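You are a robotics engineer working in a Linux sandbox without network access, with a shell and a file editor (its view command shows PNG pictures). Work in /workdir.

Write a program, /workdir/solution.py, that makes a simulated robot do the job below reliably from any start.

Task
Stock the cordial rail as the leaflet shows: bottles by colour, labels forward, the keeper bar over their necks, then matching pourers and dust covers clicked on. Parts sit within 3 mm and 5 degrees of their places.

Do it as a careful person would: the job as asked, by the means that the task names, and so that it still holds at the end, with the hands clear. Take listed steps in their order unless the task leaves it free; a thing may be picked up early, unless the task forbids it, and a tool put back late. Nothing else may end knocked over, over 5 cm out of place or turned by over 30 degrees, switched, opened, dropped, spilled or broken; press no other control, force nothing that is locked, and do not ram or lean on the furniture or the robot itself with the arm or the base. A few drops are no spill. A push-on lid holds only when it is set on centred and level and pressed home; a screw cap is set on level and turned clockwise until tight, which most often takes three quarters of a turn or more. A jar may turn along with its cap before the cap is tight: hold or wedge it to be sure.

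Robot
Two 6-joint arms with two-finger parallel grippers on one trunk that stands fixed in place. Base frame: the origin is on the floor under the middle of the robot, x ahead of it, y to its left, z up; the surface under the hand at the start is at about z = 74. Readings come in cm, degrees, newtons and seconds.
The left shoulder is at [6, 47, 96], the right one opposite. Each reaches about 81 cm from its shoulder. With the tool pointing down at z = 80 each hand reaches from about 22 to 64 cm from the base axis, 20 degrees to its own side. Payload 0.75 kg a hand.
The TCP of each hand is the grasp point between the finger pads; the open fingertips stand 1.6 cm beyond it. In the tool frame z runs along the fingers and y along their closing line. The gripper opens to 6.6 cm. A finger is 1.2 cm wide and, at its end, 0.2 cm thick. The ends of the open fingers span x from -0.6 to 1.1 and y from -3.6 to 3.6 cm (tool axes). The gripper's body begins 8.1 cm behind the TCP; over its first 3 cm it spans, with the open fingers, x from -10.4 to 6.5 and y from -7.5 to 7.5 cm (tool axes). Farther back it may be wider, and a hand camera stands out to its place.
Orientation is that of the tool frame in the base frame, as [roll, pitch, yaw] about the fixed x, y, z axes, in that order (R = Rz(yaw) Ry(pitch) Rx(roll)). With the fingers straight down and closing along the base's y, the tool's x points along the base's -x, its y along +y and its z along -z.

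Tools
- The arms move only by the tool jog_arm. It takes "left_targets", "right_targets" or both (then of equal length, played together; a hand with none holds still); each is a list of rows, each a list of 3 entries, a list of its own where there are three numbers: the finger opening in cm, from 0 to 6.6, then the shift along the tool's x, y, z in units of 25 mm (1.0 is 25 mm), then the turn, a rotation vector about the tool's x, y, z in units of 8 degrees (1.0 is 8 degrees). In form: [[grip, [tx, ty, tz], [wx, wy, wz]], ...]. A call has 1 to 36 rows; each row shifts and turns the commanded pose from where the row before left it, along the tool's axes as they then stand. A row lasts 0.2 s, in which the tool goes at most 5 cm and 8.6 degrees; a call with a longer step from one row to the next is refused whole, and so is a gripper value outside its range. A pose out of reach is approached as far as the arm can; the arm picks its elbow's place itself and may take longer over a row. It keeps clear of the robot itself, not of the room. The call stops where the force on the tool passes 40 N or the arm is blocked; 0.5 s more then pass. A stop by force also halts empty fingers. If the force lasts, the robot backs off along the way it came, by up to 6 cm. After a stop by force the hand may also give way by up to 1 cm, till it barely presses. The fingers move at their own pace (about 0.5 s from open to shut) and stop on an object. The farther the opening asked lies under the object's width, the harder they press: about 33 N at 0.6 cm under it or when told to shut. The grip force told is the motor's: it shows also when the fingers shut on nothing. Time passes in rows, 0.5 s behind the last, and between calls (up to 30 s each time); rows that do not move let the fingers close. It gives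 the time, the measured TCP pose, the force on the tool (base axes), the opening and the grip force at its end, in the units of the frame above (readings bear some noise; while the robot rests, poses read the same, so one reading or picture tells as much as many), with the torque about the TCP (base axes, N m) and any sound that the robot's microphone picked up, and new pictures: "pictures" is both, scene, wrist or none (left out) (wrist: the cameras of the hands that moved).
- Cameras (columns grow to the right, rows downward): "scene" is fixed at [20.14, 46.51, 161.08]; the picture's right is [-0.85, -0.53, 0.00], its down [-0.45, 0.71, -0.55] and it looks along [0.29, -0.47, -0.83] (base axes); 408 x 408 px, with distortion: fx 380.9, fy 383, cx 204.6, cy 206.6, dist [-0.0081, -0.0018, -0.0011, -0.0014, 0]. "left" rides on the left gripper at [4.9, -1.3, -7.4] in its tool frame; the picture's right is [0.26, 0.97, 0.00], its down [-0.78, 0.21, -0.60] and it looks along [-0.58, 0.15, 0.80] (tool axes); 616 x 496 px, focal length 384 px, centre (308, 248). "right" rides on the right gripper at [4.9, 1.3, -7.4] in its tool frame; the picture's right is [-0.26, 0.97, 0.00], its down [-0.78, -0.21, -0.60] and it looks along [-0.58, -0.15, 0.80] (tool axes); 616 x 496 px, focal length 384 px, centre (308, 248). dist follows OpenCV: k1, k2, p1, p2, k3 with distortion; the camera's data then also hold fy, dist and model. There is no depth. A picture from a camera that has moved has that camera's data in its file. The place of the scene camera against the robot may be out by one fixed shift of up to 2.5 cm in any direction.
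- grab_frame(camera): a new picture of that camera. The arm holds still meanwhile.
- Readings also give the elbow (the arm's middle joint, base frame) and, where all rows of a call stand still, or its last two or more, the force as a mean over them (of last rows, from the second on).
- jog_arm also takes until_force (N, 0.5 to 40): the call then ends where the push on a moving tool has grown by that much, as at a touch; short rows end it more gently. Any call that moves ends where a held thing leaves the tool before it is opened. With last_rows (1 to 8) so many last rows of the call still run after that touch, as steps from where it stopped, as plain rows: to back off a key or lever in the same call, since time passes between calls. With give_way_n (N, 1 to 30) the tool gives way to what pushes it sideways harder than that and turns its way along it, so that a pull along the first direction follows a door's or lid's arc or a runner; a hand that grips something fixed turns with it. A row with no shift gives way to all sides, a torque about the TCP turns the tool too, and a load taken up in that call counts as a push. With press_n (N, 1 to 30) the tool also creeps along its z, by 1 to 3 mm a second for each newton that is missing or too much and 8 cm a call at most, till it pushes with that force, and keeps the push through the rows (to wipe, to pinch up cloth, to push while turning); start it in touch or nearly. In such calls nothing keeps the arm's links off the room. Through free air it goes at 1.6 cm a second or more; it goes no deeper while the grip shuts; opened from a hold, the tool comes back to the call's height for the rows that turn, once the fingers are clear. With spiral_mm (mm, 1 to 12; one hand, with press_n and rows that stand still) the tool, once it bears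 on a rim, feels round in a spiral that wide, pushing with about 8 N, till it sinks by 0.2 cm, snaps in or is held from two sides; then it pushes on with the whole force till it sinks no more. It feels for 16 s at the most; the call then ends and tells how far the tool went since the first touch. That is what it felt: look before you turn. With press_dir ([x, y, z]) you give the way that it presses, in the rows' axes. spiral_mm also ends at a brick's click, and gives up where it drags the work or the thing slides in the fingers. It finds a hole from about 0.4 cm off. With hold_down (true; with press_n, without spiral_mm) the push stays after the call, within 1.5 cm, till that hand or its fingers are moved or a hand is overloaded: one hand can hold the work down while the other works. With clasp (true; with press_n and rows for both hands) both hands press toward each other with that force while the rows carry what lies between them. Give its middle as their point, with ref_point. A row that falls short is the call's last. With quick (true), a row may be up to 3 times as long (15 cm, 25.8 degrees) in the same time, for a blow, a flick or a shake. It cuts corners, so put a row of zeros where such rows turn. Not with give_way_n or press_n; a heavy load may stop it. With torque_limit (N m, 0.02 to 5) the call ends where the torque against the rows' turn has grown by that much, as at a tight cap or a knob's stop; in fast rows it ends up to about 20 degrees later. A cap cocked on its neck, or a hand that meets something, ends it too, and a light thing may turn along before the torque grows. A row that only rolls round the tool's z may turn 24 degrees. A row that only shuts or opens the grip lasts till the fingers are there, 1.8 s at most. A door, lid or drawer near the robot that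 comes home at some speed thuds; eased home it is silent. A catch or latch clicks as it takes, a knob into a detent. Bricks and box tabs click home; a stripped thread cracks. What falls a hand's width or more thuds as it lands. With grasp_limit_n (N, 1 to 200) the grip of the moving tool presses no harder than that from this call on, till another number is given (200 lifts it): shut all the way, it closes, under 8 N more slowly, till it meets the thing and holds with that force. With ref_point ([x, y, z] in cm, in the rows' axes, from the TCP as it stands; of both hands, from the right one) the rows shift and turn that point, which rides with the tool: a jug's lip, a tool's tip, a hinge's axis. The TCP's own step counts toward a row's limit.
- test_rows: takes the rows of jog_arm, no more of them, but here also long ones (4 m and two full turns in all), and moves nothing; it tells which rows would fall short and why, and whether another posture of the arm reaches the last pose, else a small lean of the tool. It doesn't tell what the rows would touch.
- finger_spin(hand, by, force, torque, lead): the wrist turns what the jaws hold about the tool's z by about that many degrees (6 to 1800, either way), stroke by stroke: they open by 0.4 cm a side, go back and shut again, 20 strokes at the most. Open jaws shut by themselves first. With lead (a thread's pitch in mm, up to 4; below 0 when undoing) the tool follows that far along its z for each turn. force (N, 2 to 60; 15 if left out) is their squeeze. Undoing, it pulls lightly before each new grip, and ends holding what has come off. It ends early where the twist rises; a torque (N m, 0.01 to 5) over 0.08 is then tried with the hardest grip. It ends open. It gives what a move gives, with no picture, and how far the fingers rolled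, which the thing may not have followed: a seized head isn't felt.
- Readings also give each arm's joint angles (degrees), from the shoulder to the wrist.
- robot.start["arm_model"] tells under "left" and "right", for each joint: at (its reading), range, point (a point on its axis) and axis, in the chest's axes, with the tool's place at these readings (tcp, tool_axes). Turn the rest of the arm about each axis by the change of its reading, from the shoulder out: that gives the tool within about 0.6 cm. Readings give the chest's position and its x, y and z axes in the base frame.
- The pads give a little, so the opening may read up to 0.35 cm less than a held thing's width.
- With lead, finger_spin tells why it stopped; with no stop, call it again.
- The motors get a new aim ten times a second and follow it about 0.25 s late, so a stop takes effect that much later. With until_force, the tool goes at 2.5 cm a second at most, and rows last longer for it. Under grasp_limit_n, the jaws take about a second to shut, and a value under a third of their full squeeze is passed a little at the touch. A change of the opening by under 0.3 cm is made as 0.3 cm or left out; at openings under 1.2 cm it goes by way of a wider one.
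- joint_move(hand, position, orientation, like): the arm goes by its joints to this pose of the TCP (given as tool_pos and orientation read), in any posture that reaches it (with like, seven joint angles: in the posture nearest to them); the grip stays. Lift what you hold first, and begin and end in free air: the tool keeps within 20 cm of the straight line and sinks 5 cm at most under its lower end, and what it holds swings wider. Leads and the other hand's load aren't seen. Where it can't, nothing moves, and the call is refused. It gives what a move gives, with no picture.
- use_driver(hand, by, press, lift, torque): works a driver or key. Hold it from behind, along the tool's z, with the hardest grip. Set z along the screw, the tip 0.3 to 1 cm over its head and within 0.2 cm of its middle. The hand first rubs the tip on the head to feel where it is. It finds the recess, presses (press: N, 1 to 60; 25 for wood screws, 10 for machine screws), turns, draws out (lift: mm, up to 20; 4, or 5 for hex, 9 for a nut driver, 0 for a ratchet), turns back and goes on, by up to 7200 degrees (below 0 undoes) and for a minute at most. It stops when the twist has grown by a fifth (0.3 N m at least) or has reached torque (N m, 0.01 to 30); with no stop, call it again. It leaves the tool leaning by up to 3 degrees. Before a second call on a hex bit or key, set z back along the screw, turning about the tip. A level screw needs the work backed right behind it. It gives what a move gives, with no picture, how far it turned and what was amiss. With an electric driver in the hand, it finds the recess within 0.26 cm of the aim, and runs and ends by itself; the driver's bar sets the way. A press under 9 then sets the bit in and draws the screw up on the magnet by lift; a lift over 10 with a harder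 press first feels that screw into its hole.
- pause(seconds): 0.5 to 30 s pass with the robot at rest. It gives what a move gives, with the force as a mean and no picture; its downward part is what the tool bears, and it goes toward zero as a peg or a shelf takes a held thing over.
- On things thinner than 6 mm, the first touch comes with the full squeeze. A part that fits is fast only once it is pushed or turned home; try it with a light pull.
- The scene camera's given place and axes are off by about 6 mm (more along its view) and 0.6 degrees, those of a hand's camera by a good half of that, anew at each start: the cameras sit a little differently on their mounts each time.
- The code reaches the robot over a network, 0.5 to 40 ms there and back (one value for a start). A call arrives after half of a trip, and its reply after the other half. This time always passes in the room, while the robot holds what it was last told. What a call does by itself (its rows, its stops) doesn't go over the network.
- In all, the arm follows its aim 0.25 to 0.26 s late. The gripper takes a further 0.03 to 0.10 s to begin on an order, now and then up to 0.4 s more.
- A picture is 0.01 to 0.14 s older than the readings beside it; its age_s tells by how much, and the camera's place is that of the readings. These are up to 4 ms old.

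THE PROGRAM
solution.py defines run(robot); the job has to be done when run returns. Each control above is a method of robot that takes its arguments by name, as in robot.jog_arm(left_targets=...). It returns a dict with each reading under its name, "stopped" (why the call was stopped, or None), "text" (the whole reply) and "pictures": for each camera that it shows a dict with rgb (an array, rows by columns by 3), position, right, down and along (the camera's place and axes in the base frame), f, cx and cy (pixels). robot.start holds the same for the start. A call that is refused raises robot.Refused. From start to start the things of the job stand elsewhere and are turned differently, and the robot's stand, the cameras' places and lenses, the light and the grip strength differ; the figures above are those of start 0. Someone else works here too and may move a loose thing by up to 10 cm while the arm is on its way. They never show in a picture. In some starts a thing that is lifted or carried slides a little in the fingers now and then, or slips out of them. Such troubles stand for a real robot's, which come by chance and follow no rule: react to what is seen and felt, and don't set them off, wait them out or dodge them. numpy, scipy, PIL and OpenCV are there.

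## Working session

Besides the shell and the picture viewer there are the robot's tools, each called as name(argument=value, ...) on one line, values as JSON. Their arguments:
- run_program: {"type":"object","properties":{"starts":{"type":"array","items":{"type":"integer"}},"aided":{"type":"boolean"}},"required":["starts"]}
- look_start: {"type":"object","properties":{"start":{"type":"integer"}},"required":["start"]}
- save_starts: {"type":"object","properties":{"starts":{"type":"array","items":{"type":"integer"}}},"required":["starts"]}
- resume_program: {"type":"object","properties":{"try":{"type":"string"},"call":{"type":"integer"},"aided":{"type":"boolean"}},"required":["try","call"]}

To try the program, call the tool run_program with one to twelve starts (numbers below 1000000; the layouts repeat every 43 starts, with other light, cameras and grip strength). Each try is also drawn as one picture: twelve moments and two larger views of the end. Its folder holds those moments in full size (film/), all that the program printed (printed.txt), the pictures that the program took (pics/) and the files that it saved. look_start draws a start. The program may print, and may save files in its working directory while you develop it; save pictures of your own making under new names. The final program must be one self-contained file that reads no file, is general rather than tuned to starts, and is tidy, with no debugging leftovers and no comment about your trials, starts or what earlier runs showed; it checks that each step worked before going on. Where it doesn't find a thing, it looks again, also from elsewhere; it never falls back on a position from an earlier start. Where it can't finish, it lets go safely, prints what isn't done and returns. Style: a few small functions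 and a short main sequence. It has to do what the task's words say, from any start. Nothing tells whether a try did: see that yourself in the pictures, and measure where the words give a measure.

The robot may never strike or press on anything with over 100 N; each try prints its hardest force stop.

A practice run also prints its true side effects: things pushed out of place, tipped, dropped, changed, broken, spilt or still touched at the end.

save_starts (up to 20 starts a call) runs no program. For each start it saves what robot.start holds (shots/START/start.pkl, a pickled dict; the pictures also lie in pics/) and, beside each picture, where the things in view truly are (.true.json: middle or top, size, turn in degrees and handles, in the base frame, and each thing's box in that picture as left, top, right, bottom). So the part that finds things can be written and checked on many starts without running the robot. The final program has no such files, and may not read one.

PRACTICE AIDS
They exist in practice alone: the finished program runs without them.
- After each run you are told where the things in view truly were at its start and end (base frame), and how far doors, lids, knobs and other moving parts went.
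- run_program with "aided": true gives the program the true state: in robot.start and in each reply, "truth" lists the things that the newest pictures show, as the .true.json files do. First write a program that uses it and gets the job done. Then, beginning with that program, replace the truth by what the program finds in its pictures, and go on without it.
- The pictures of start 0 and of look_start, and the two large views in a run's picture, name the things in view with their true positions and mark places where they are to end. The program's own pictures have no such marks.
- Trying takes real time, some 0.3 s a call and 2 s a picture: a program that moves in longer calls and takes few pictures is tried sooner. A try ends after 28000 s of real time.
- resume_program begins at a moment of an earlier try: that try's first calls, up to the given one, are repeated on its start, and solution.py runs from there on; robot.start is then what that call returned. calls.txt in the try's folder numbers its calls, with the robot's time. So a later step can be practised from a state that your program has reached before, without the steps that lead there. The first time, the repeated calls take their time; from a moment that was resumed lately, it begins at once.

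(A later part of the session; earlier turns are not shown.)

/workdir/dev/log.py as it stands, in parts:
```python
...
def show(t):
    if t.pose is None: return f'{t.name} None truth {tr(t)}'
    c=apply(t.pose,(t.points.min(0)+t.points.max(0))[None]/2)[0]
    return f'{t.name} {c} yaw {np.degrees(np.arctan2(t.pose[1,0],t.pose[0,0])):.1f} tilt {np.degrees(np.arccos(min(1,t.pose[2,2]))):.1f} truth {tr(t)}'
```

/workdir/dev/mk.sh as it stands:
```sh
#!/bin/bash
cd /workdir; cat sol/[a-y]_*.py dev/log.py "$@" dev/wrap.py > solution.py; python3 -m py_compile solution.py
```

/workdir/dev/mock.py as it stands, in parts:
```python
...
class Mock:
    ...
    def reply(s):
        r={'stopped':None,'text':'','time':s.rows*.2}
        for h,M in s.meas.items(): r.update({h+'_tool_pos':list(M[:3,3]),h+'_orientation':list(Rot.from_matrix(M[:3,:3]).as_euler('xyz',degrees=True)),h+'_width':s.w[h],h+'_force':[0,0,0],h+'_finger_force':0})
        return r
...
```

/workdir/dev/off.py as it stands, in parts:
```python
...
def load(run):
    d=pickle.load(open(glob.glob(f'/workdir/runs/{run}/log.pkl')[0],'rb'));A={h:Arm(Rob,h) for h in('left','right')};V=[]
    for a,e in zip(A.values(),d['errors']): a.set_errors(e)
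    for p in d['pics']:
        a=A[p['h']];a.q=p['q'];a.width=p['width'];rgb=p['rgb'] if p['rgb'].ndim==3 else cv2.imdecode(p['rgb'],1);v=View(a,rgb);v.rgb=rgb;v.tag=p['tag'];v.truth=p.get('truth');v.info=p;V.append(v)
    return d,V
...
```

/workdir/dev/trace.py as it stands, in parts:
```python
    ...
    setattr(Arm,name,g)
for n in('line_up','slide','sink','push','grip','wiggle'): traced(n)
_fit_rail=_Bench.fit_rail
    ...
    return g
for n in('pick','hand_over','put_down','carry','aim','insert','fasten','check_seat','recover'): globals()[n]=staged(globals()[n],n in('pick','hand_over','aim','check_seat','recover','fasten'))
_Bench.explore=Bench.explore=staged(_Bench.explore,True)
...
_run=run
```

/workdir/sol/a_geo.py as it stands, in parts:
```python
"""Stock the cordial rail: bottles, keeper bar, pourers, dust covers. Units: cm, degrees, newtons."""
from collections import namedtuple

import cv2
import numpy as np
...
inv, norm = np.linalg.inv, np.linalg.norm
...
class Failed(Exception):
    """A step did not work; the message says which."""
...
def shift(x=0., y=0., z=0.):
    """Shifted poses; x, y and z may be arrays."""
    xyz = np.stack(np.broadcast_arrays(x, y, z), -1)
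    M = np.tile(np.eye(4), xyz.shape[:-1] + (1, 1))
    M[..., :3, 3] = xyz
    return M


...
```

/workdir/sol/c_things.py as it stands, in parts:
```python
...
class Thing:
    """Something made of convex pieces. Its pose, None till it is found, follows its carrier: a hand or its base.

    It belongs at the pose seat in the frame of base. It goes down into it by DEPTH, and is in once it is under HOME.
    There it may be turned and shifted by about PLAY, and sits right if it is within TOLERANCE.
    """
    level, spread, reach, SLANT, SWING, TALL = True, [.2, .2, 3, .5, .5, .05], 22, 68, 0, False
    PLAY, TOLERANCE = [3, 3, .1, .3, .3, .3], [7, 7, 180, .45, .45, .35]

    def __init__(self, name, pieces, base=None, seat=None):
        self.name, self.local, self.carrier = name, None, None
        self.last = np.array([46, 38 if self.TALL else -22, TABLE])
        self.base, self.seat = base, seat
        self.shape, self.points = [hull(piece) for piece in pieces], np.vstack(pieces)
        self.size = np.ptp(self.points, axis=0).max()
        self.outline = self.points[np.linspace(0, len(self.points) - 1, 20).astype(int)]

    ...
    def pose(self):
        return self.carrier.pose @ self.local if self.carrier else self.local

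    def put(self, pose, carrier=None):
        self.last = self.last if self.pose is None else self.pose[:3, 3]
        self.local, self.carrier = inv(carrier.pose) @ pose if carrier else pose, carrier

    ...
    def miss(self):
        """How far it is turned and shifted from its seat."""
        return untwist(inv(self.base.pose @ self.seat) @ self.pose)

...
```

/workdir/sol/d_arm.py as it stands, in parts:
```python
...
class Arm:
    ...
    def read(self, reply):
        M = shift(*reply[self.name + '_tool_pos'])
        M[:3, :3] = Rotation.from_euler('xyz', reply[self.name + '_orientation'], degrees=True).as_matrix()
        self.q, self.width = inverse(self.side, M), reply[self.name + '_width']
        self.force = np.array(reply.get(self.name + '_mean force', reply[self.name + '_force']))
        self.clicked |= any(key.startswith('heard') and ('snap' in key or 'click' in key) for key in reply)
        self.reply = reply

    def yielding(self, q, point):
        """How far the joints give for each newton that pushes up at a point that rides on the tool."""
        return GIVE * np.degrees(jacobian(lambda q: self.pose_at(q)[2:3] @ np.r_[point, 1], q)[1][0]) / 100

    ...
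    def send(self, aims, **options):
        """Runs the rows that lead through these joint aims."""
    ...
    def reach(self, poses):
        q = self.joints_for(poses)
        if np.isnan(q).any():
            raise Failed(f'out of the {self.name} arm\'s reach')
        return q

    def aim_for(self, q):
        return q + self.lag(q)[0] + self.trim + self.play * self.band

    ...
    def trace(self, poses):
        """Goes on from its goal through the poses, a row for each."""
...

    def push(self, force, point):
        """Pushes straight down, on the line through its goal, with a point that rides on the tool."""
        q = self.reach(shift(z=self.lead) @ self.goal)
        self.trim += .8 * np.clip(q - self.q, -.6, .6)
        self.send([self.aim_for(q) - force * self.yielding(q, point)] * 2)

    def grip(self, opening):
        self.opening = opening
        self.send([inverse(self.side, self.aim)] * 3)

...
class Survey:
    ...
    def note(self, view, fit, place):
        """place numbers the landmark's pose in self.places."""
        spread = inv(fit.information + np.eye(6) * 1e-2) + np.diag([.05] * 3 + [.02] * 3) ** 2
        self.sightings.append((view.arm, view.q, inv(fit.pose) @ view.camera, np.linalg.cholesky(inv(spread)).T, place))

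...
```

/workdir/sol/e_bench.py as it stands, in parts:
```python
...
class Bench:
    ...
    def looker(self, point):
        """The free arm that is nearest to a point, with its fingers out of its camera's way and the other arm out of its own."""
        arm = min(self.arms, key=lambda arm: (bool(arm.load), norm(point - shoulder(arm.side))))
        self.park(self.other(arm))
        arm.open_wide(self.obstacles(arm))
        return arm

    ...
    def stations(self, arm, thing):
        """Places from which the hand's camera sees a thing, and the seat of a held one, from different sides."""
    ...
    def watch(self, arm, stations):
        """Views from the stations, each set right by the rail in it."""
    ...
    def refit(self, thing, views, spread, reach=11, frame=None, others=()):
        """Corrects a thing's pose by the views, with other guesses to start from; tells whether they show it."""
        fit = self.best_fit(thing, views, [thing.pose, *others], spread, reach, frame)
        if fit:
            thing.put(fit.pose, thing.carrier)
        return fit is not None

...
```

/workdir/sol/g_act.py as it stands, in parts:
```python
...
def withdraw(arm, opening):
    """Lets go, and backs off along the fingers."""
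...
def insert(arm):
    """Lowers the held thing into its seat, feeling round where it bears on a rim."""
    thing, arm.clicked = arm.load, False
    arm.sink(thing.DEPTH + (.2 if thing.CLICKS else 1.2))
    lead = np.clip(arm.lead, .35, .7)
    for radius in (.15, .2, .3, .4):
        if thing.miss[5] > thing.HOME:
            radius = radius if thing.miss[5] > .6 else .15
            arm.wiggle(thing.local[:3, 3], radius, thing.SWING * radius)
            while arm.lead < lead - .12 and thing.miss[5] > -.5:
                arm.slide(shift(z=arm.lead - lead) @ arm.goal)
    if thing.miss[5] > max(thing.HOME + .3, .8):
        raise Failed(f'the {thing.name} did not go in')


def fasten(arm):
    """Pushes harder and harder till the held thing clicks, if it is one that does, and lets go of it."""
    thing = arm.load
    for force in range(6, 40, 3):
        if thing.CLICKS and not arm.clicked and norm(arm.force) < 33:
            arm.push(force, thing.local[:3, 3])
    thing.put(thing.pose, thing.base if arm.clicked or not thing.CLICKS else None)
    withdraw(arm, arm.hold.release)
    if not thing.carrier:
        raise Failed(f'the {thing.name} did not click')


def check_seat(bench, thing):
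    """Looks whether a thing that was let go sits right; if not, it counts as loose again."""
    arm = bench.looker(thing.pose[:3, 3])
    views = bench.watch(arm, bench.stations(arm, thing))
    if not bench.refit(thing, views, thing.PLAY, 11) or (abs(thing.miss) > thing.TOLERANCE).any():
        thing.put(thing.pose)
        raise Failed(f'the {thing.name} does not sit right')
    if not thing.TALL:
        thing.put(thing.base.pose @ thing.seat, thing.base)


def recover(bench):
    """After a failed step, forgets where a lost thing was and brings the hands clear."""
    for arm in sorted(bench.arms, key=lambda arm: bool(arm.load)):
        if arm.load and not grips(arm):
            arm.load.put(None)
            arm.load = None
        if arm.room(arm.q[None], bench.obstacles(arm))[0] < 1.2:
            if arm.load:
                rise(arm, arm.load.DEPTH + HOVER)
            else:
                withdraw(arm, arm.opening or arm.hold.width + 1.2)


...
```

```bash
cd /workdir; python3 - <<'E'
p='sol/d_arm.py';s=open(p).read()
s=s.replace("""        self.clicked |= any(key.startswith('heard') and ('snap' in key or 'click' in key) for key in reply)
""","""        self.clicked |= any(sound in str(reply.get('heard')) for sound in ('snap', 'click'))
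""")
a=s.index('    def push(self, force, point):');b=s.index('    def grip(self, opening):')
s=s[:a]+'''    def press(self, point):
        """Pushes straight down with a point that rides on the tool, harder and harder till there is a click."""
        steer = 0
        for force in range(6, 45, 3):
            if self.clicked or norm(self.force) > 33:
                break
            q = self.reach(shift(z=self.lead) @ self.goal)
            steer += .8 * np.clip(q - self.q, -.6, .6)
            self.send([self.aim_for(q) + steer - force * self.yielding(q, point)] * 2)

'''+s[b:]
open(p,'w').write(s)
p='sol/g_act.py';s=open(p).read()
a=s.index('def fasten(arm):');b=s.index('def recover(bench):')
s=s[:a]+'''def fasten(arm):
    """Presses the held thing home and lets go of it."""
    thing = arm.load
    with suppress(Failed):
        arm.press(thing.local[:3, 3])
    thing.put(*((thing.base.pose @ thing.seat, thing.base) if arm.clicked else (thing.pose,)))
    withdraw(arm, arm.hold.release)
    if not thing.carrier:
        raise Failed(f'the {thing.name} did not click')


def release(arm):
    arm.load.put(arm.load.pose, arm.load.base)
    withdraw(arm, arm.hold.release)


def check_seat(bench, thing):
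    """Looks whether a thing that was let go sits right; if not, it counts as loose again."""
    arm = bench.looker(thing.pose[:3, 3])
    views = bench.watch(arm, bench.stations(arm, thing))
    if not bench.refit(thing, views, thing.PLAY, 11) or (abs(thing.miss) > thing.TOLERANCE).any():
        thing.put(thing.pose)
        raise Failed(f'the {thing.name} does not sit right')
    if not thing.TALL:
        thing.put(thing.base.pose @ thing.seat, thing.base)


'''+s[b:]
s=s.replace('''        fasten(arm)
    check_seat(bench, thing)
''','''        fasten(arm) if thing.CLICKS else release(arm)
    if not thing.CLICKS:
        check_seat(bench, thing)
''')
s=s.replace("        if thing.miss[5] > thing.HOME:\n","        if thing.miss[5] > thing.HOME and not arm.clicked:\n")
s=s.replace("    if thing.miss[5] > max(thing.HOME + .3, .8):","    if thing.miss[5] > max(thing.HOME + .3, .8) and not arm.clicked:")
open(p,'w').write(s)
p='sol/a_geo.py';s=open(p).read()
s=s.replace("from collections import namedtuple\n","from collections import namedtuple\nfrom contextlib import suppress\n")
open(p,'w').write(s)
p='sol/c_things.py';s=open(p).read()
s=s.replace("    PLAY, TOLERANCE = [3, 3, .1, .3, .3, .3], [7, 7, 180, .45, .45, .35]\n","")
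open(p,'w').write(s)
p='dev/trace.py';s=open(p).read()
s=s.replace("'sink','push',","'sink','press',").replace("'fasten','check_seat','recover'): globals","'fasten','release','check_seat','recover'): globals")
open(p,'w').write(s)
E
cat > dev/t_full.py <<'E'
def main(robot):
    _run(robot)
    for t in STATE['b'].things: note('END',show(t))
E
bash dev/mk.sh dev/trace.py dev/t_full.py
```

```text
(no output)
```

run_program(starts=[0,24,13], aided=true)

```text
start 0: the program ran to its end; ended at 1597 s after 1066 calls; force stops 0; side effects: none; picture: runs/036_start0/film.png
truly, at the start (base frame, cm): cordial rail middle [46.6, 8.4, 81.1], turned 27.0 degrees; keeper bar middle [44.9, -12.8, 76.2], turned -5.0 degrees; apple cordial bottle middle [41.6, 39.7, 81.8], turned -82.0 degrees; cherry cordial bottle middle [51.7, 32.7, 81.8], turned -82.0 degrees; lemon cordial bottle middle [50.5, 41.0, 81.8], turned -82.0 degrees; blueberry cordial bottle middle [42.8, 31.4, 81.8], turned -82.0 degrees; green pourer middle [47.3, -19.5, 78.3], turned -95.0 degrees; green dust cover middle [38.5, -23.8, 75.5], turned 140.0 degrees; red pourer middle [35.3, -18.4, 78.3], turned -95.0 degrees; red dust cover middle [65.9, -24.7, 74.7], turned 26.0 degrees; yellow pourer middle [53.2, -20.1, 78.3], turned -95.0 degrees; yellow dust cover middle [43.6, -25.0, 75.5], turned -2.0 degrees; blue pourer middle [41.3, -19.0, 78.3], turned -95.0 degrees; blue dust cover middle [46.7, -25.7, 76.9], turned -95.0 degrees; pourer board middle [44.3, -19.2, 75.4], turned -95.0 degrees; bottle board middle [46.6, 36.2, 74.6], turned -82.0 degrees
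truly, at the end (base frame, cm): cordial rail middle [46.6, 8.4, 81.1], turned 27.0 degrees; keeper bar middle [46.7, 8.4, 87.0], turned 27.0 degrees; apple cordial bottle middle [38.4, 4.1, 81.8], turned 29.0 degrees; cherry cordial bottle middle [43.9, 6.9, 81.8], turned 27.0 degrees; lemon cordial bottle middle [49.4, 9.8, 81.8], turned 26.0 degrees; blueberry cordial bottle middle [55.0, 12.6, 81.8], turned 26.0 degrees; green pourer middle [38.4, 4.1, 90.3], turned 37.0 degrees; green dust cover middle [38.4, 4.1, 92.1], turned -63.0 degrees; red pourer middle [43.9, 6.9, 90.3], turned -29.0 degrees; red dust cover middle [43.9, 6.9, 92.1], turned 1.0 degrees; yellow pourer middle [49.4, 9.8, 90.3], turned -138.0 degrees; yellow dust cover middle [49.4, 9.8, 92.1], turned -151.0 degrees; blue pourer middle [55.0, 12.6, 90.3], turned 22.0 degrees; blue dust cover middle [55.0, 12.6, 92.1], turned -25.0 degrees; bottle board middle [46.6, 36.2, 74.6], turned -82.0 degrees; sugar tin middle [53.5, -51.0, 74.9], turned -90.0 degrees
[169] FAIL carry something is in the way of the yellow bottle
[454] FAIL pick the fingers missed the green pourer
[968] FAIL aim the yellow dust cover has slid in the fingers
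[971] FAIL recover out of the left arm's reach
[1066] END blue dust cover [55.27 12.29 92.06] yaw 114.9 tilt 0.2 truth ([55.0, 12.6, 92.1], -25.0, 0)
[1066] real 1810 cpu 167 pics 156

start 24: the program ran to its end; ended at 1515 s after 878 calls; force stops 0; side effects: none; picture: runs/036_start24/film.png
truly, at the start (base frame, cm): cordial rail middle [47.2, 16.6, 81.1], turned -178.0 degrees; keeper bar middle [44.1, -6.8, 76.2], turned -6.0 degrees; apple cordial bottle middle [39.4, 35.8, 81.8], turned -86.0 degrees; cherry cordial bottle middle [49.0, 28.1, 81.8], turned -86.0 degrees; lemon cordial bottle middle [48.4, 36.5, 81.8], turned -86.0 degrees; blueberry cordial bottle middle [40.0, 27.5, 81.8], turned -86.0 degrees; green pourer middle [46.4, -13.5, 78.3], turned -96.0 degrees; green dust cover middle [33.8, -18.4, 76.9], turned -96.0 degrees; red pourer middle [34.5, -12.2, 78.3], turned -96.0 degrees; red dust cover middle [54.3, -18.9, 75.5], turned -51.0 degrees; yellow pourer middle [67.2, -27.9, 75.3], turned -51.0 degrees; yellow dust cover middle [39.8, -19.1, 76.9], turned -96.0 degrees; blue pourer middle [40.5, -12.9, 78.3], turned -96.0 degrees; blue dust cover middle [44.7, -17.6, 75.5], turned -82.0 degrees; pourer board middle [43.4, -13.2, 75.4], turned -96.0 degrees; bottle board middle [44.2, 32.0, 74.6], turned -86.0 degrees
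truly, at the end (base frame, cm): cordial rail middle [47.2, 16.6, 81.1], turned -178.0 degrees; keeper bar middle [44.1, -6.8, 76.2], turned -6.0 degrees; apple cordial bottle middle [56.5, 16.8, 81.8], turned -179.0 degrees; cherry cordial bottle middle [50.3, 16.6, 81.8], turned -174.0 degrees; lemon cordial bottle middle [44.1, 16.5, 81.8], turned 179.0 degrees; blueberry cordial bottle middle [38.0, 16.1, 81.8], turned 145.0 degrees; green pourer middle [46.4, -13.5, 78.3], turned -96.0 degrees; green dust cover middle [33.8, -18.4, 76.9], turned -96.0 degrees; red dust cover middle [54.3, -18.9, 75.5], turned -51.0 degrees; yellow pourer middle [67.2, -27.9, 75.3], turned -51.0 degrees; yellow dust cover middle [39.8, -19.1, 76.9], turned -96.0 degrees; blue pourer middle [40.5, -12.9, 78.3], turned -96.0 degrees; blue dust cover middle [44.7, -17.6, 75.5], turned -82.0 degrees; bottle board middle [44.2, 32.0, 74.6], turned -86.0 degrees; sugar tin middle [53.5, -51.0, 74.9], turned -90.0 degrees; pourer board middle [43.4, -13.2, 75.4], turned -96.0 degrees
[103] FAIL aim the rail is not where it was
[135] FAIL aim the rail is not where it was
[196] FAIL check_seat the green bottle does not sit right
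[246] FAIL aim the rail is not where it was
[374] FAIL check_seat the yellow bottle does not sit right
[396] FAIL pick the left arm stopped: stopped in row 2 (left hand): the held thing left the tool; the commanded pose is now the measured one
[463] FAIL aim the yellow bottle has slid in the fingers
[685] FAIL aim the yellow bottle has slid in the fingers
[708] FAIL aim the yellow bottle has slid in the fingers
[731] FAIL aim the yellow bottle has slid in the fingers
[794] FAIL aim the yellow bottle has slid in the fingers
[823] FAIL aim the yellow bottle has slid in the fingers
[877] FAIL check_seat the yellow bottle does not sit right
[878] END blue dust cover [ 44.79 -17.38  75.58] yaw 101.8 tilt 94.4 truth ([44.7, -17.6, 75.5], -82.0, 94)
[878] real 1781 cpu 194 pics 134

start 13: the program ran to its end; ended at 2546 s after 1490 calls; force stops 0; side effects: none; picture: runs/036_start13/film.png
truly, at the start (base frame, cm): cordial rail middle [51.9, 12.2, 81.1], turned 96.0 degrees; keeper bar middle [46.6, -14.3, 76.2], turned -3.0 degrees; apple cordial bottle middle [39.9, 41.5, 81.8], turned -80.0 degrees; cherry cordial bottle middle [50.2, 34.8, 81.8], turned -80.0 degrees; lemon cordial bottle middle [48.8, 43.1, 81.8], turned -80.0 degrees; blueberry cordial bottle middle [41.4, 33.3, 81.8], turned -80.0 degrees; green pourer middle [49.3, -20.9, 78.3], turned -93.0 degrees; green dust cover middle [35.4, -22.7, 75.5], turned 173.0 degrees; red pourer middle [28.3, -19.9, 75.8], turned 34.0 degrees; red dust cover middle [59.3, -28.8, 75.5], turned -29.0 degrees; yellow pourer middle [55.2, -21.2, 78.3], turned -93.0 degrees; yellow dust cover middle [40.2, -24.4, 75.5], turned -6.0 degrees; blue pourer middle [43.3, -20.6, 78.3], turned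 -93.0 degrees; blue dust cover middle [49.0, -27.1, 76.9], turned -93.0 degrees; pourer board middle [46.3, -20.8, 75.4], turned -93.0 degrees; bottle board middle [45.1, 38.2, 74.6], turned -80.0 degrees
truly, at the end (base frame, cm): cordial rail middle [51.9, 12.2, 81.1], turned 96.0 degrees; keeper bar middle [46.6, -14.3, 76.2], turned -3.0 degrees; apple cordial bottle middle [52.8, 2.8, 81.8], turned 95.0 degrees; cherry cordial bottle middle [52.1, 9.0, 81.8], turned 97.0 degrees; lemon cordial bottle middle [28.3, 3.7, 81.0], turned 21.0 degrees; blueberry cordial bottle middle [50.7, 21.4, 81.8], turned 96.0 degrees; green pourer middle [49.3, -20.9, 78.3], turned -93.0 degrees; green dust cover middle [35.4, -22.7, 75.5], turned 173.0 degrees; red pourer middle [28.3, -19.9, 75.8], turned 34.0 degrees; red dust cover middle [59.3, -28.8, 75.5], turned -29.0 degrees; yellow pourer middle [55.2, -21.2, 78.3], turned -93.0 degrees; yellow dust cover middle [40.2, -24.4, 75.5], turned -6.0 degrees; blue pourer middle [43.3, -20.6, 78.3], turned -93.0 degrees; blue dust cover middle [49.0, -27.1, 76.9], turned -93.0 degrees; bottle board middle [45.1, 38.2, 74.6], turned -80.0 degrees; sugar tin middle [53.5, -51.0, 74.9], turned -90.0 degrees
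[102] FAIL aim the green bottle is not seen in the hand
[123] FAIL carry something is in the way of the green bottle
[152] FAIL aim the green bottle is not seen in the hand
[195] FAIL pick the left arm stopped: stopped in row 6 (left hand): the held thing left the tool; the commanded pose is now the measured one
[249] FAIL aim the red bottle is not seen in the hand
[278] FAIL aim the red bottle is not seen in the hand
[341] FAIL aim the yellow bottle has slid in the fingers
[429] FAIL check_seat the rail is not where it was
[435] FAIL check_seat the yellow bottle does not sit right
[468] FAIL carry the rail has been moved
[493] FAIL aim the blue bottle is not seen in the hand
[516] FAIL aim the blue bottle is not seen in the hand
[644] FAIL check_seat the rail is not where it was
[673] FAIL pick the left arm stopped: stopped in row 2 (left hand): the held thing left the tool; the command
[1490] END blue dust cover [ 48.85 -27.58  76.9 ] yaw -54.7 tilt 0.7 truth ([49.0, -27.1, 76.9], -93.0, 0)
[1490] real 2907 cpu 278 pics 236
```

```bash
cd /workdir; ls -la --time-style=full-iso runs/036_start*/out.txt runs/036_start*/solution.py; grep -v '^\[[0-9]*\]      ' runs/036_start24/out.txt | cut -c1-210 | sed -n 18,140p
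```

```text
-rw-r--r-- 1 agent agent 105007 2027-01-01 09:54:56.262432992 +0000 runs/036_start0/out.txt
-rw-r--r-- 1 agent agent  93208 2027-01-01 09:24:45.081093432 +0000 runs/036_start0/solution.py
-rw-r--r-- 1 agent agent 141837 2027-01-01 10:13:13.406479267 +0000 runs/036_start13/out.txt
-rw-r--r-- 1 agent agent  93208 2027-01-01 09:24:45.303126261 +0000 runs/036_start13/solution.py
-rw-r--r-- 1 agent agent  92804 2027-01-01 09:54:27.402431774 +0000 runs/036_start24/out.txt
-rw-r--r-- 1 agent agent  93208 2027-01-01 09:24:45.451463757 +0000 runs/036_start24/solution.py
[61]   fit green bottle 312 0.83 turn [-0.02  0.    0.  ] move [-0. -0.  0.] pic 27
[61]   fit green bottle 312 0.83 turn [-0.  0. -0.] move [-0. -0.  0.] pic 27
[61]   fit red bottle 127 0.91 turn [-0.01 -0.05 -0.07] move [-0.    0.    0.01] pic 27
[61]   fit yellow bottle 136 0.91 turn [-0.07  0.01 -0.18] move [-0.01 -0.01  0.01] pic 27
[61]   fit blue bottle 219 0.91 turn [ 0.05 -0.06  0.26] move [-0.01 -0.    0.03] pic 27
[61] DONE locate green bottle [39.36 36.04 81.96] yaw -86.7 tilt 0.2 truth ([39.4, 35.8, 81.8], -86.0, 0) t 192
[61] ROUTE green bottle 0.6 left w 2.0 3.6 3.6 tilt 17 cam under at [-0.12  0.08 13.6 ] -> tilt 18 cam under at [-0.12  0.08 13.6 ] cpu 0.3
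[64]   fit green bottle 106 0.99 turn [-0.13 -0.    0.  ] move [-0.   -0.02 -0.04] pic 28
[69]   fit green bottle 109 0.96 turn [ 0.03  0.04 -0.01] move [-0.03  0.02 -0.01] pic 29
[79] DONE pick green bottle [39.43 36.06 96.36] yaw -86.6 tilt 0.4 truth ([39.5, 35.9, 96.2], -86.0, 0) t 228
[79] SNAP pick
[82]   anchor 218 0.95 [ 0.02  0.03 -0.04 -0.04  0.04  0.02] cam [ 44.45  -1.47 109.43]
[95] DONE carry green bottle [56.58 17.   85.91] yaw -177.9 tilt 0.5 truth ([56.6, 16.7, 85.8], -177.0, 1) t 257
[101]   anchor 116 0.69 [ 0.59  0.23 -0.56  0.03  0.04 -0.01] cam [57.99  0.   90.16]
[101]   anchor NONE cam [39.36  9.75 89.63]
[103]   anchor 180 0.86 [ 0.01  0.03 -0.06 -0.02  0.01  0.03] cam [ 38.59   3.28 113.85]
[103] FAIL aim the rail is not where it was
seat: the rail is not where it was
[109] DONE recover green bottle [56.57 17.11 89.22] yaw -177.8 tilt 0.3 truth ([56.6, 16.8, 89.1], -177.0, 0) t 290
[109] SNAP recover
[109] ROUTE green bottle 0.4 left w 2.0 0.0 3.6 tilt 18 cam under at [-0.09  0.06 13.65] -> tilt 18 cam under at [-0.09  0.06 13.65] cpu 0.1
[113]   anchor 221 0.91 [ 0.07  0.02 -0.03  0.02  0.    0.01] cam [ 24.98  11.16 112.27]
[126] DONE carry green bottle [56.47 16.9  86.02] yaw -178.2 tilt 0.7 truth ([56.5, 16.6, 85.9], -177.0, 1) t 330
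[132]   anchor NONE cam [37.72  7.55 91.47]
[132]   anchor 144 0.69 [ 0.49  0.21 -0.36  0.02  0.07  0.01] cam [58.28 -3.35 91.64]
[135]   anchor 177 0.89 [ 0.03 -0.04 -0.05  0.05  0.05 -0.01] cam [ 33.38   0.56 111.46]
[135] FAIL aim the rail is not where it was
seat: the rail is not where it was
[141] DONE recover green bottle [56.73 17.17 89.29] yaw -177.9 tilt 0.8 truth ([56.8, 16.9, 89.2], -177.0, 1) t 375
[141] SNAP recover
[141] ROUTE green bottle 0.4 left w 2.0 0.0 3.6 tilt 18 cam under at [-0.09  0.06 13.65] -> tilt 18 cam under at [-0.09  0.06 13.65] cpu 0.1
[145]   anchor 207 0.91 [ 0.   -0.08 -0.    0.05  0.    0.01] cam [ 30.74   9.81 108.51]
[158] DONE carry green bottle [56.46 17.12 86.16] yaw -178.1 tilt 0.8 truth ([56.5, 16.9, 86.0], -177.0, 1) t 415
[164]   anchor 78 0.95 [ 0.12 -0.07  0.16  0.08  0.02  0.01] cam [39.45 11.72 93.65]
[164]   anchor 72 0.64 [ 0.62  0.09 -0.02  0.03  0.09 -0.01] cam [54.62 -6.37 92.13]
[164]   fit green bottle 113 0.78 turn [-0.42  0.08 -0.57] move [-0.1  -0.09 -0.26] pic 40
[172] DONE aim green bottle [56.48 17.15 84.51] yaw -178.0 tilt 0.1 truth ([56.6, 16.9, 84.6], -176.0, 0) t 448
[172] SNAP aim
[185] DONE insert green bottle [56.53 16.97 81.68] yaw -178.0 tilt 0.3 truth ([56.6, 16.8, 81.8], -175.0, 1) t 463
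[190] DONE release green bottle [56.53 16.97 81.68] yaw -178.0 tilt 0.3 truth ([56.5, 16.8, 81.8], -175.0, 0) t 468
[196]   anchor 191 0.76 [-0.11 -0.4  -0.1  -0.01 -0.02  0.16] cam [47.78 27.11 93.86]
[196]   anchor 71 0.72 [ 0.35  0.15  0.33 -0.09 -0.02 -0.06] cam [39.78  8.83 88.09]
[196]   fit green bottle 142 0.8 turn [0.29 0.18 3.06] move [0.03 0.13 0.11] pic 42
[196] FAIL check_seat the green bottle does not sit right
seat: the green bottle does not sit right
[196] DONE recover  t 478
[196] SNAP recover
[201]   fit red bottle 132 0.86 turn [-0.01 -0.01 -0.09] move [ 0.01  0.   -0.01] pic 44
[201]   fit red bottle 132 0.86 turn [-0.  0. -0.] move [-0. -0. -0.] pic 44
[201] DONE locate red bottle [48.93 28.38 81.9 ] yaw -87.1 tilt 0.2 truth ([49.0, 28.1, 81.8], -86.0, 0) t 493
[201] ROUTE red bottle 0.3 left w 2.0 3.6 3.6 tilt 10 cam under at [-0.17  0.12 13.6 ] -> tilt 9 cam under at [-0.17  0.12 13.6 ] cpu 0.2
[204]   fit red bottle 120 0.95 turn [ 0.    0.23 -0.  ] move [ 0.   -0.04  0.1 ] pic 45
[209]   fit red bottle 125 0.95 turn [-0.03  0.02 -0.  ] move [-0.03  0.01 -0.05] pic 46
[221] DONE pick red bottle [48.99 28.33 96.54] yaw -86.8 tilt 0.3 truth ([49.0, 28.1, 96.1], -86.0, 1) t 520
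[221] SNAP pick
[224]   anchor 178 0.94 [ 0.07  0.02 -0.11  0.    0.02  0.01] cam [ 26.99   8.59 111.21]
[237] DONE carry red bottle [50.23 16.78 85.81] yaw -177.9 tilt 0.6 truth ([50.2, 16.6, 85.4], -177.0, 1) t 549
[243]   anchor NONE cam [32.49  7.37 90.56]
[243]   anchor 101 0.76 [ 0.46  0.13 -0.23  0.01  0.06  0.03] cam [56.04  0.06 90.03]
[246]   anchor 140 0.89 [0.02 0.03 0.03 0.01 0.02 0.  ] cam [ 33.54   2.68 113.83]
[246] FAIL aim the rail is not where it was
seat: the rail is not where it was
[246] DONE recover red bottle [50.31 16.77 85.37] yaw -178.0 tilt 0.5 truth ([50.0, 16.6, 84.4], -177.0, 0) t 582
[246] SNAP recover
[246] ROUTE red bottle 0.2 left w 2.0 0.0 3.6 tilt 10 cam under at [-0.18  0.13 13.6 ] -> tilt 9 cam under at [-0.18  0.13 13.6 ] cpu 0.1
[250]   anchor 185 0.93 [ 0.02  0.01 -0.07 -0.02  0.05 -0.02] cam [ 44.88  -1.86 111.22]
[263] DONE carry red bottle [50.22 16.79 85.85] yaw -177.7 tilt 0.9 truth ([50.2, 16.6, 85.4], -177.0, 1) t 618
[269]   anchor 106 0.73 [ 0.4   0.15 -0.15 -0.04  0.04  0.01] cam [58.86 -4.56 92.64]
[269]   anchor 43 0.69 [ 0.11 -0.03 -0.01  0.08  0.03  0.  ] cam [30.87  7.08 93.36]
[269]   fit red bottle 136 0.97 turn [ 0.27 -0.68 -3.02] move [-0.06  0.05 -0.76] pic 53
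[275] DONE aim red bottle [50.31 16.97 84.36] yaw -177.7 tilt 0.1 truth ([50.4, 16.8, 84.3], -174.0, 1) t 645
[275] SNAP aim
[287] DONE insert red bottle [50.4  16.78 81.88] yaw -178.1 tilt 0.2 truth ([50.4, 16.6, 81.8], -174.0, 1) t 656
[292] DONE release red bottle [50.4  16.78 81.88] yaw -178.1 tilt 0.2 truth ([50.3, 16.6, 81.8], -174.0, 0) t 661
[298]   anchor 110 0.74 [-0.02  0.23 -0.05 -0.02 -0.03 -0.02] cam [35.13  9.79 89.29]
[298]   anchor 247 0.76 [ 0.    0.44  0.53  0.02  0.06 -0.05] cam [ 39.06  35.54 100.06]
[298]   fit red bottle 143 0.79 turn [-0.04  0.38  0.15] move [-0.05 -0.   -0.01] pic 55
[298] DONE check_seat red bottle [50.39 16.78 81.87] yaw -177.9 tilt 0.3 truth ([50.3, 16.6, 81.8], -174.0, 0) miss [ 0.2  -0.22 -0.21 -0.09  0.17 -0.03] t 672
[298] SNAP check_seat
[302]   fit yellow bottle 206 0.67 turn [0.02 0.04 0.06] move [-0.    0.   -0.01] pic 57
[302]   fit yellow bottle 201 0.66 turn [-0.    0.02  0.03] move [-0.  0. -0.] pic 57
[302] DONE locate yellow bottle [48.39 36.71 81.91] yaw -83.2 tilt 0.4 truth ([48.4, 36.5, 81.8], -86.0, 0) t 683
[302] ROUTE yellow bottle 0.2 left w 2.0 3.6 3.6 tilt 4 cam under at [-0.21  0.16 13.6 ] -> tilt 4 cam under at [-0.21  0.16 13.6 ] cpu 0.2
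[305]   fit yellow bottle 131 0.99 turn [-0.26 -0.04 -0.02] move [-0.04 -0.02  0.1 ] pic 58
[308]   fit yellow bottle 132 1.0 turn [-0.1   0.11 -0.  ] move [-0.02 -0.01  0.01] pic 59
[320] DONE pick yellow bottle [48.36 36.68 96.51] yaw -83.5 tilt 0.3 truth ([48.5, 36.6, 96.3], -86.0, 0) t 711
[320] SNAP pick
[334] DONE carry yellow bottle [44.23 16.52 85.69] yaw -178.0 tilt 0.3 truth ([44.3, 16.3, 85.5], 180.0, 1) t 732
[340]   anchor 73 0.7 [-0.    0.01 -0.03  0.05 -0.01 -0.07] cam [22.49  7.8  94.04]
[340]   anchor 106 0.79 [ 0.29 -0.08 -0.07  0.07 -0.05 -0.1 ] cam [50.29  0.58 90.53]
[340]   fit yellow bottle 130 0.92 turn [ 0.   -0.49 -4.97] move [-0.03 -0.06 -0.26] pic 61
[348]   anchor 104 0.8 [ 0.27 -0.11 -0.11  0.07 -0.03 -0.09] cam [50.    0.86 90.47]
[348]   anchor 73 0.69 [ 0.05  0.04 -0.03  0.06  0.01 -0.02] cam [22.39  7.62 93.8 ]
[348]   fit yellow bottle 140 0.97 turn [-0.1  -0.14 -0.79] move [ 0.12  0.04 -0.12] pic 63
[350] DONE aim yellow bottle [44.05 16.72 84.46] yaw -177.8 tilt 0.2 truth ([44.1, 16.5, 84.6], -174.0, 0) t 776
[350] SNAP aim
[363] DONE insert yellow bottle [44.1  16.64 81.63] yaw -177.8 tilt 0.3 truth ([44.1, 16.4, 81.8], -174.0, 0) t 787
[368] DONE release yellow bottle [44.1  16.64 81.63] yaw -177.8 tilt 0.3 truth ([44.0, 16.5, 81.8], -174.0, 0) t 791
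[374]   anchor 139 0.51 [ 0.52 -0.03 -0.1   0.07 -0.02  0.04] cam [47.61 33.3  88.17]
[374]   anchor 265 0.8 [-0.42 -0.31 -0.19  0.04 -0.07  0.03] cam [25.56 27.96 91.78]
[374]   fit yellow bottle 158 0.75 turn [0.12 0.63 4.08] move [-0.12  0.11  0.25] pic 65
[374] FAIL check_seat the yellow bottle does not sit right
seat: the yellow bottle does not sit right
[374] DONE recover  t 802
[374] SNAP recover
[378]   fit yellow bottle 150 0.84 turn [-0.15 -0.06  0.05] move [ 0.01 -0.01  0.01] pic 67
[378]   fit yellow bottle 149 0.83 turn [-0.13 -0.11  0.01] move [ 0.01 -0.01  0.01] pic 67
[378] DONE locate yellow bottle [43.95 16.74 81.92] yaw -176.3 tilt 0.6 truth ([44.0, 16.5, 81.8], -174.0, 0) t 812
[378] ROUTE yellow bottle 0.2 left w 2.0 3.6 3.6 tilt 5 cam under at [-0.2   0.16 13.6 ] -> tilt 5 cam under at [-0.2   0.16 13.6 ] cpu 0.4
[381]   fit yellow bottle 119 0.96 turn [ 0.89  0.27 -0.08] move [-0.07  0.15  0.06] pic 68
[386]   fit yellow bottle 119 0.96 turn [0.06 0.16 0.01] move [-0.03 -0.01 -0.04] pic 69
[396] !! stopped in row 2 (left hand): the held thing left the tool; the commanded pose is now the measured one []
[396] FAIL pick the left arm stopped: stopped in row 2 (left hand): the held thing left the tool; the commanded pose is now the measured one
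seat: the left arm stopped: stopped in row 2 (left hand): the held thing left the tool; the commanded pose is now the measured one
[401] DONE recover yellow bottle None truth ([44.1, 16.4, 81.8], -178.0, 0) t 841
[401] SNAP recover
[408]   fit green bottle 360 0.89 turn [ 0.01 -0.01 -0.06] move [0. 0. 0.] pic 72
[408]   fit blue bottle 308 0.9 turn [-0.04  0.01  0.02] move [ 0.   -0.01 -0.01] pic 72
[421]   fit board 177 1.0 turn [ 0.14 -0.11  0.14] move [-0.01 -0.04 -0.04] pic 78
[421]   fit keeper bar 553 0.95 turn [ 0.19 -0.   -0.01] move [0. 0. 0.] pic 78
[421]   fit yellow bottle 279 0.86 NEW [44.08 16.61 74.86] pic 78
[421]   fit yellow bottle 281 0.87 turn [ 0.12 -0.01  0.36] move [0.   0.03 0.  ] pic 78
[421]   fit green pourer 225 0.97 turn [-0.04  0.01 -0.  ] move [ 0. -0. -0.] pic 78
```

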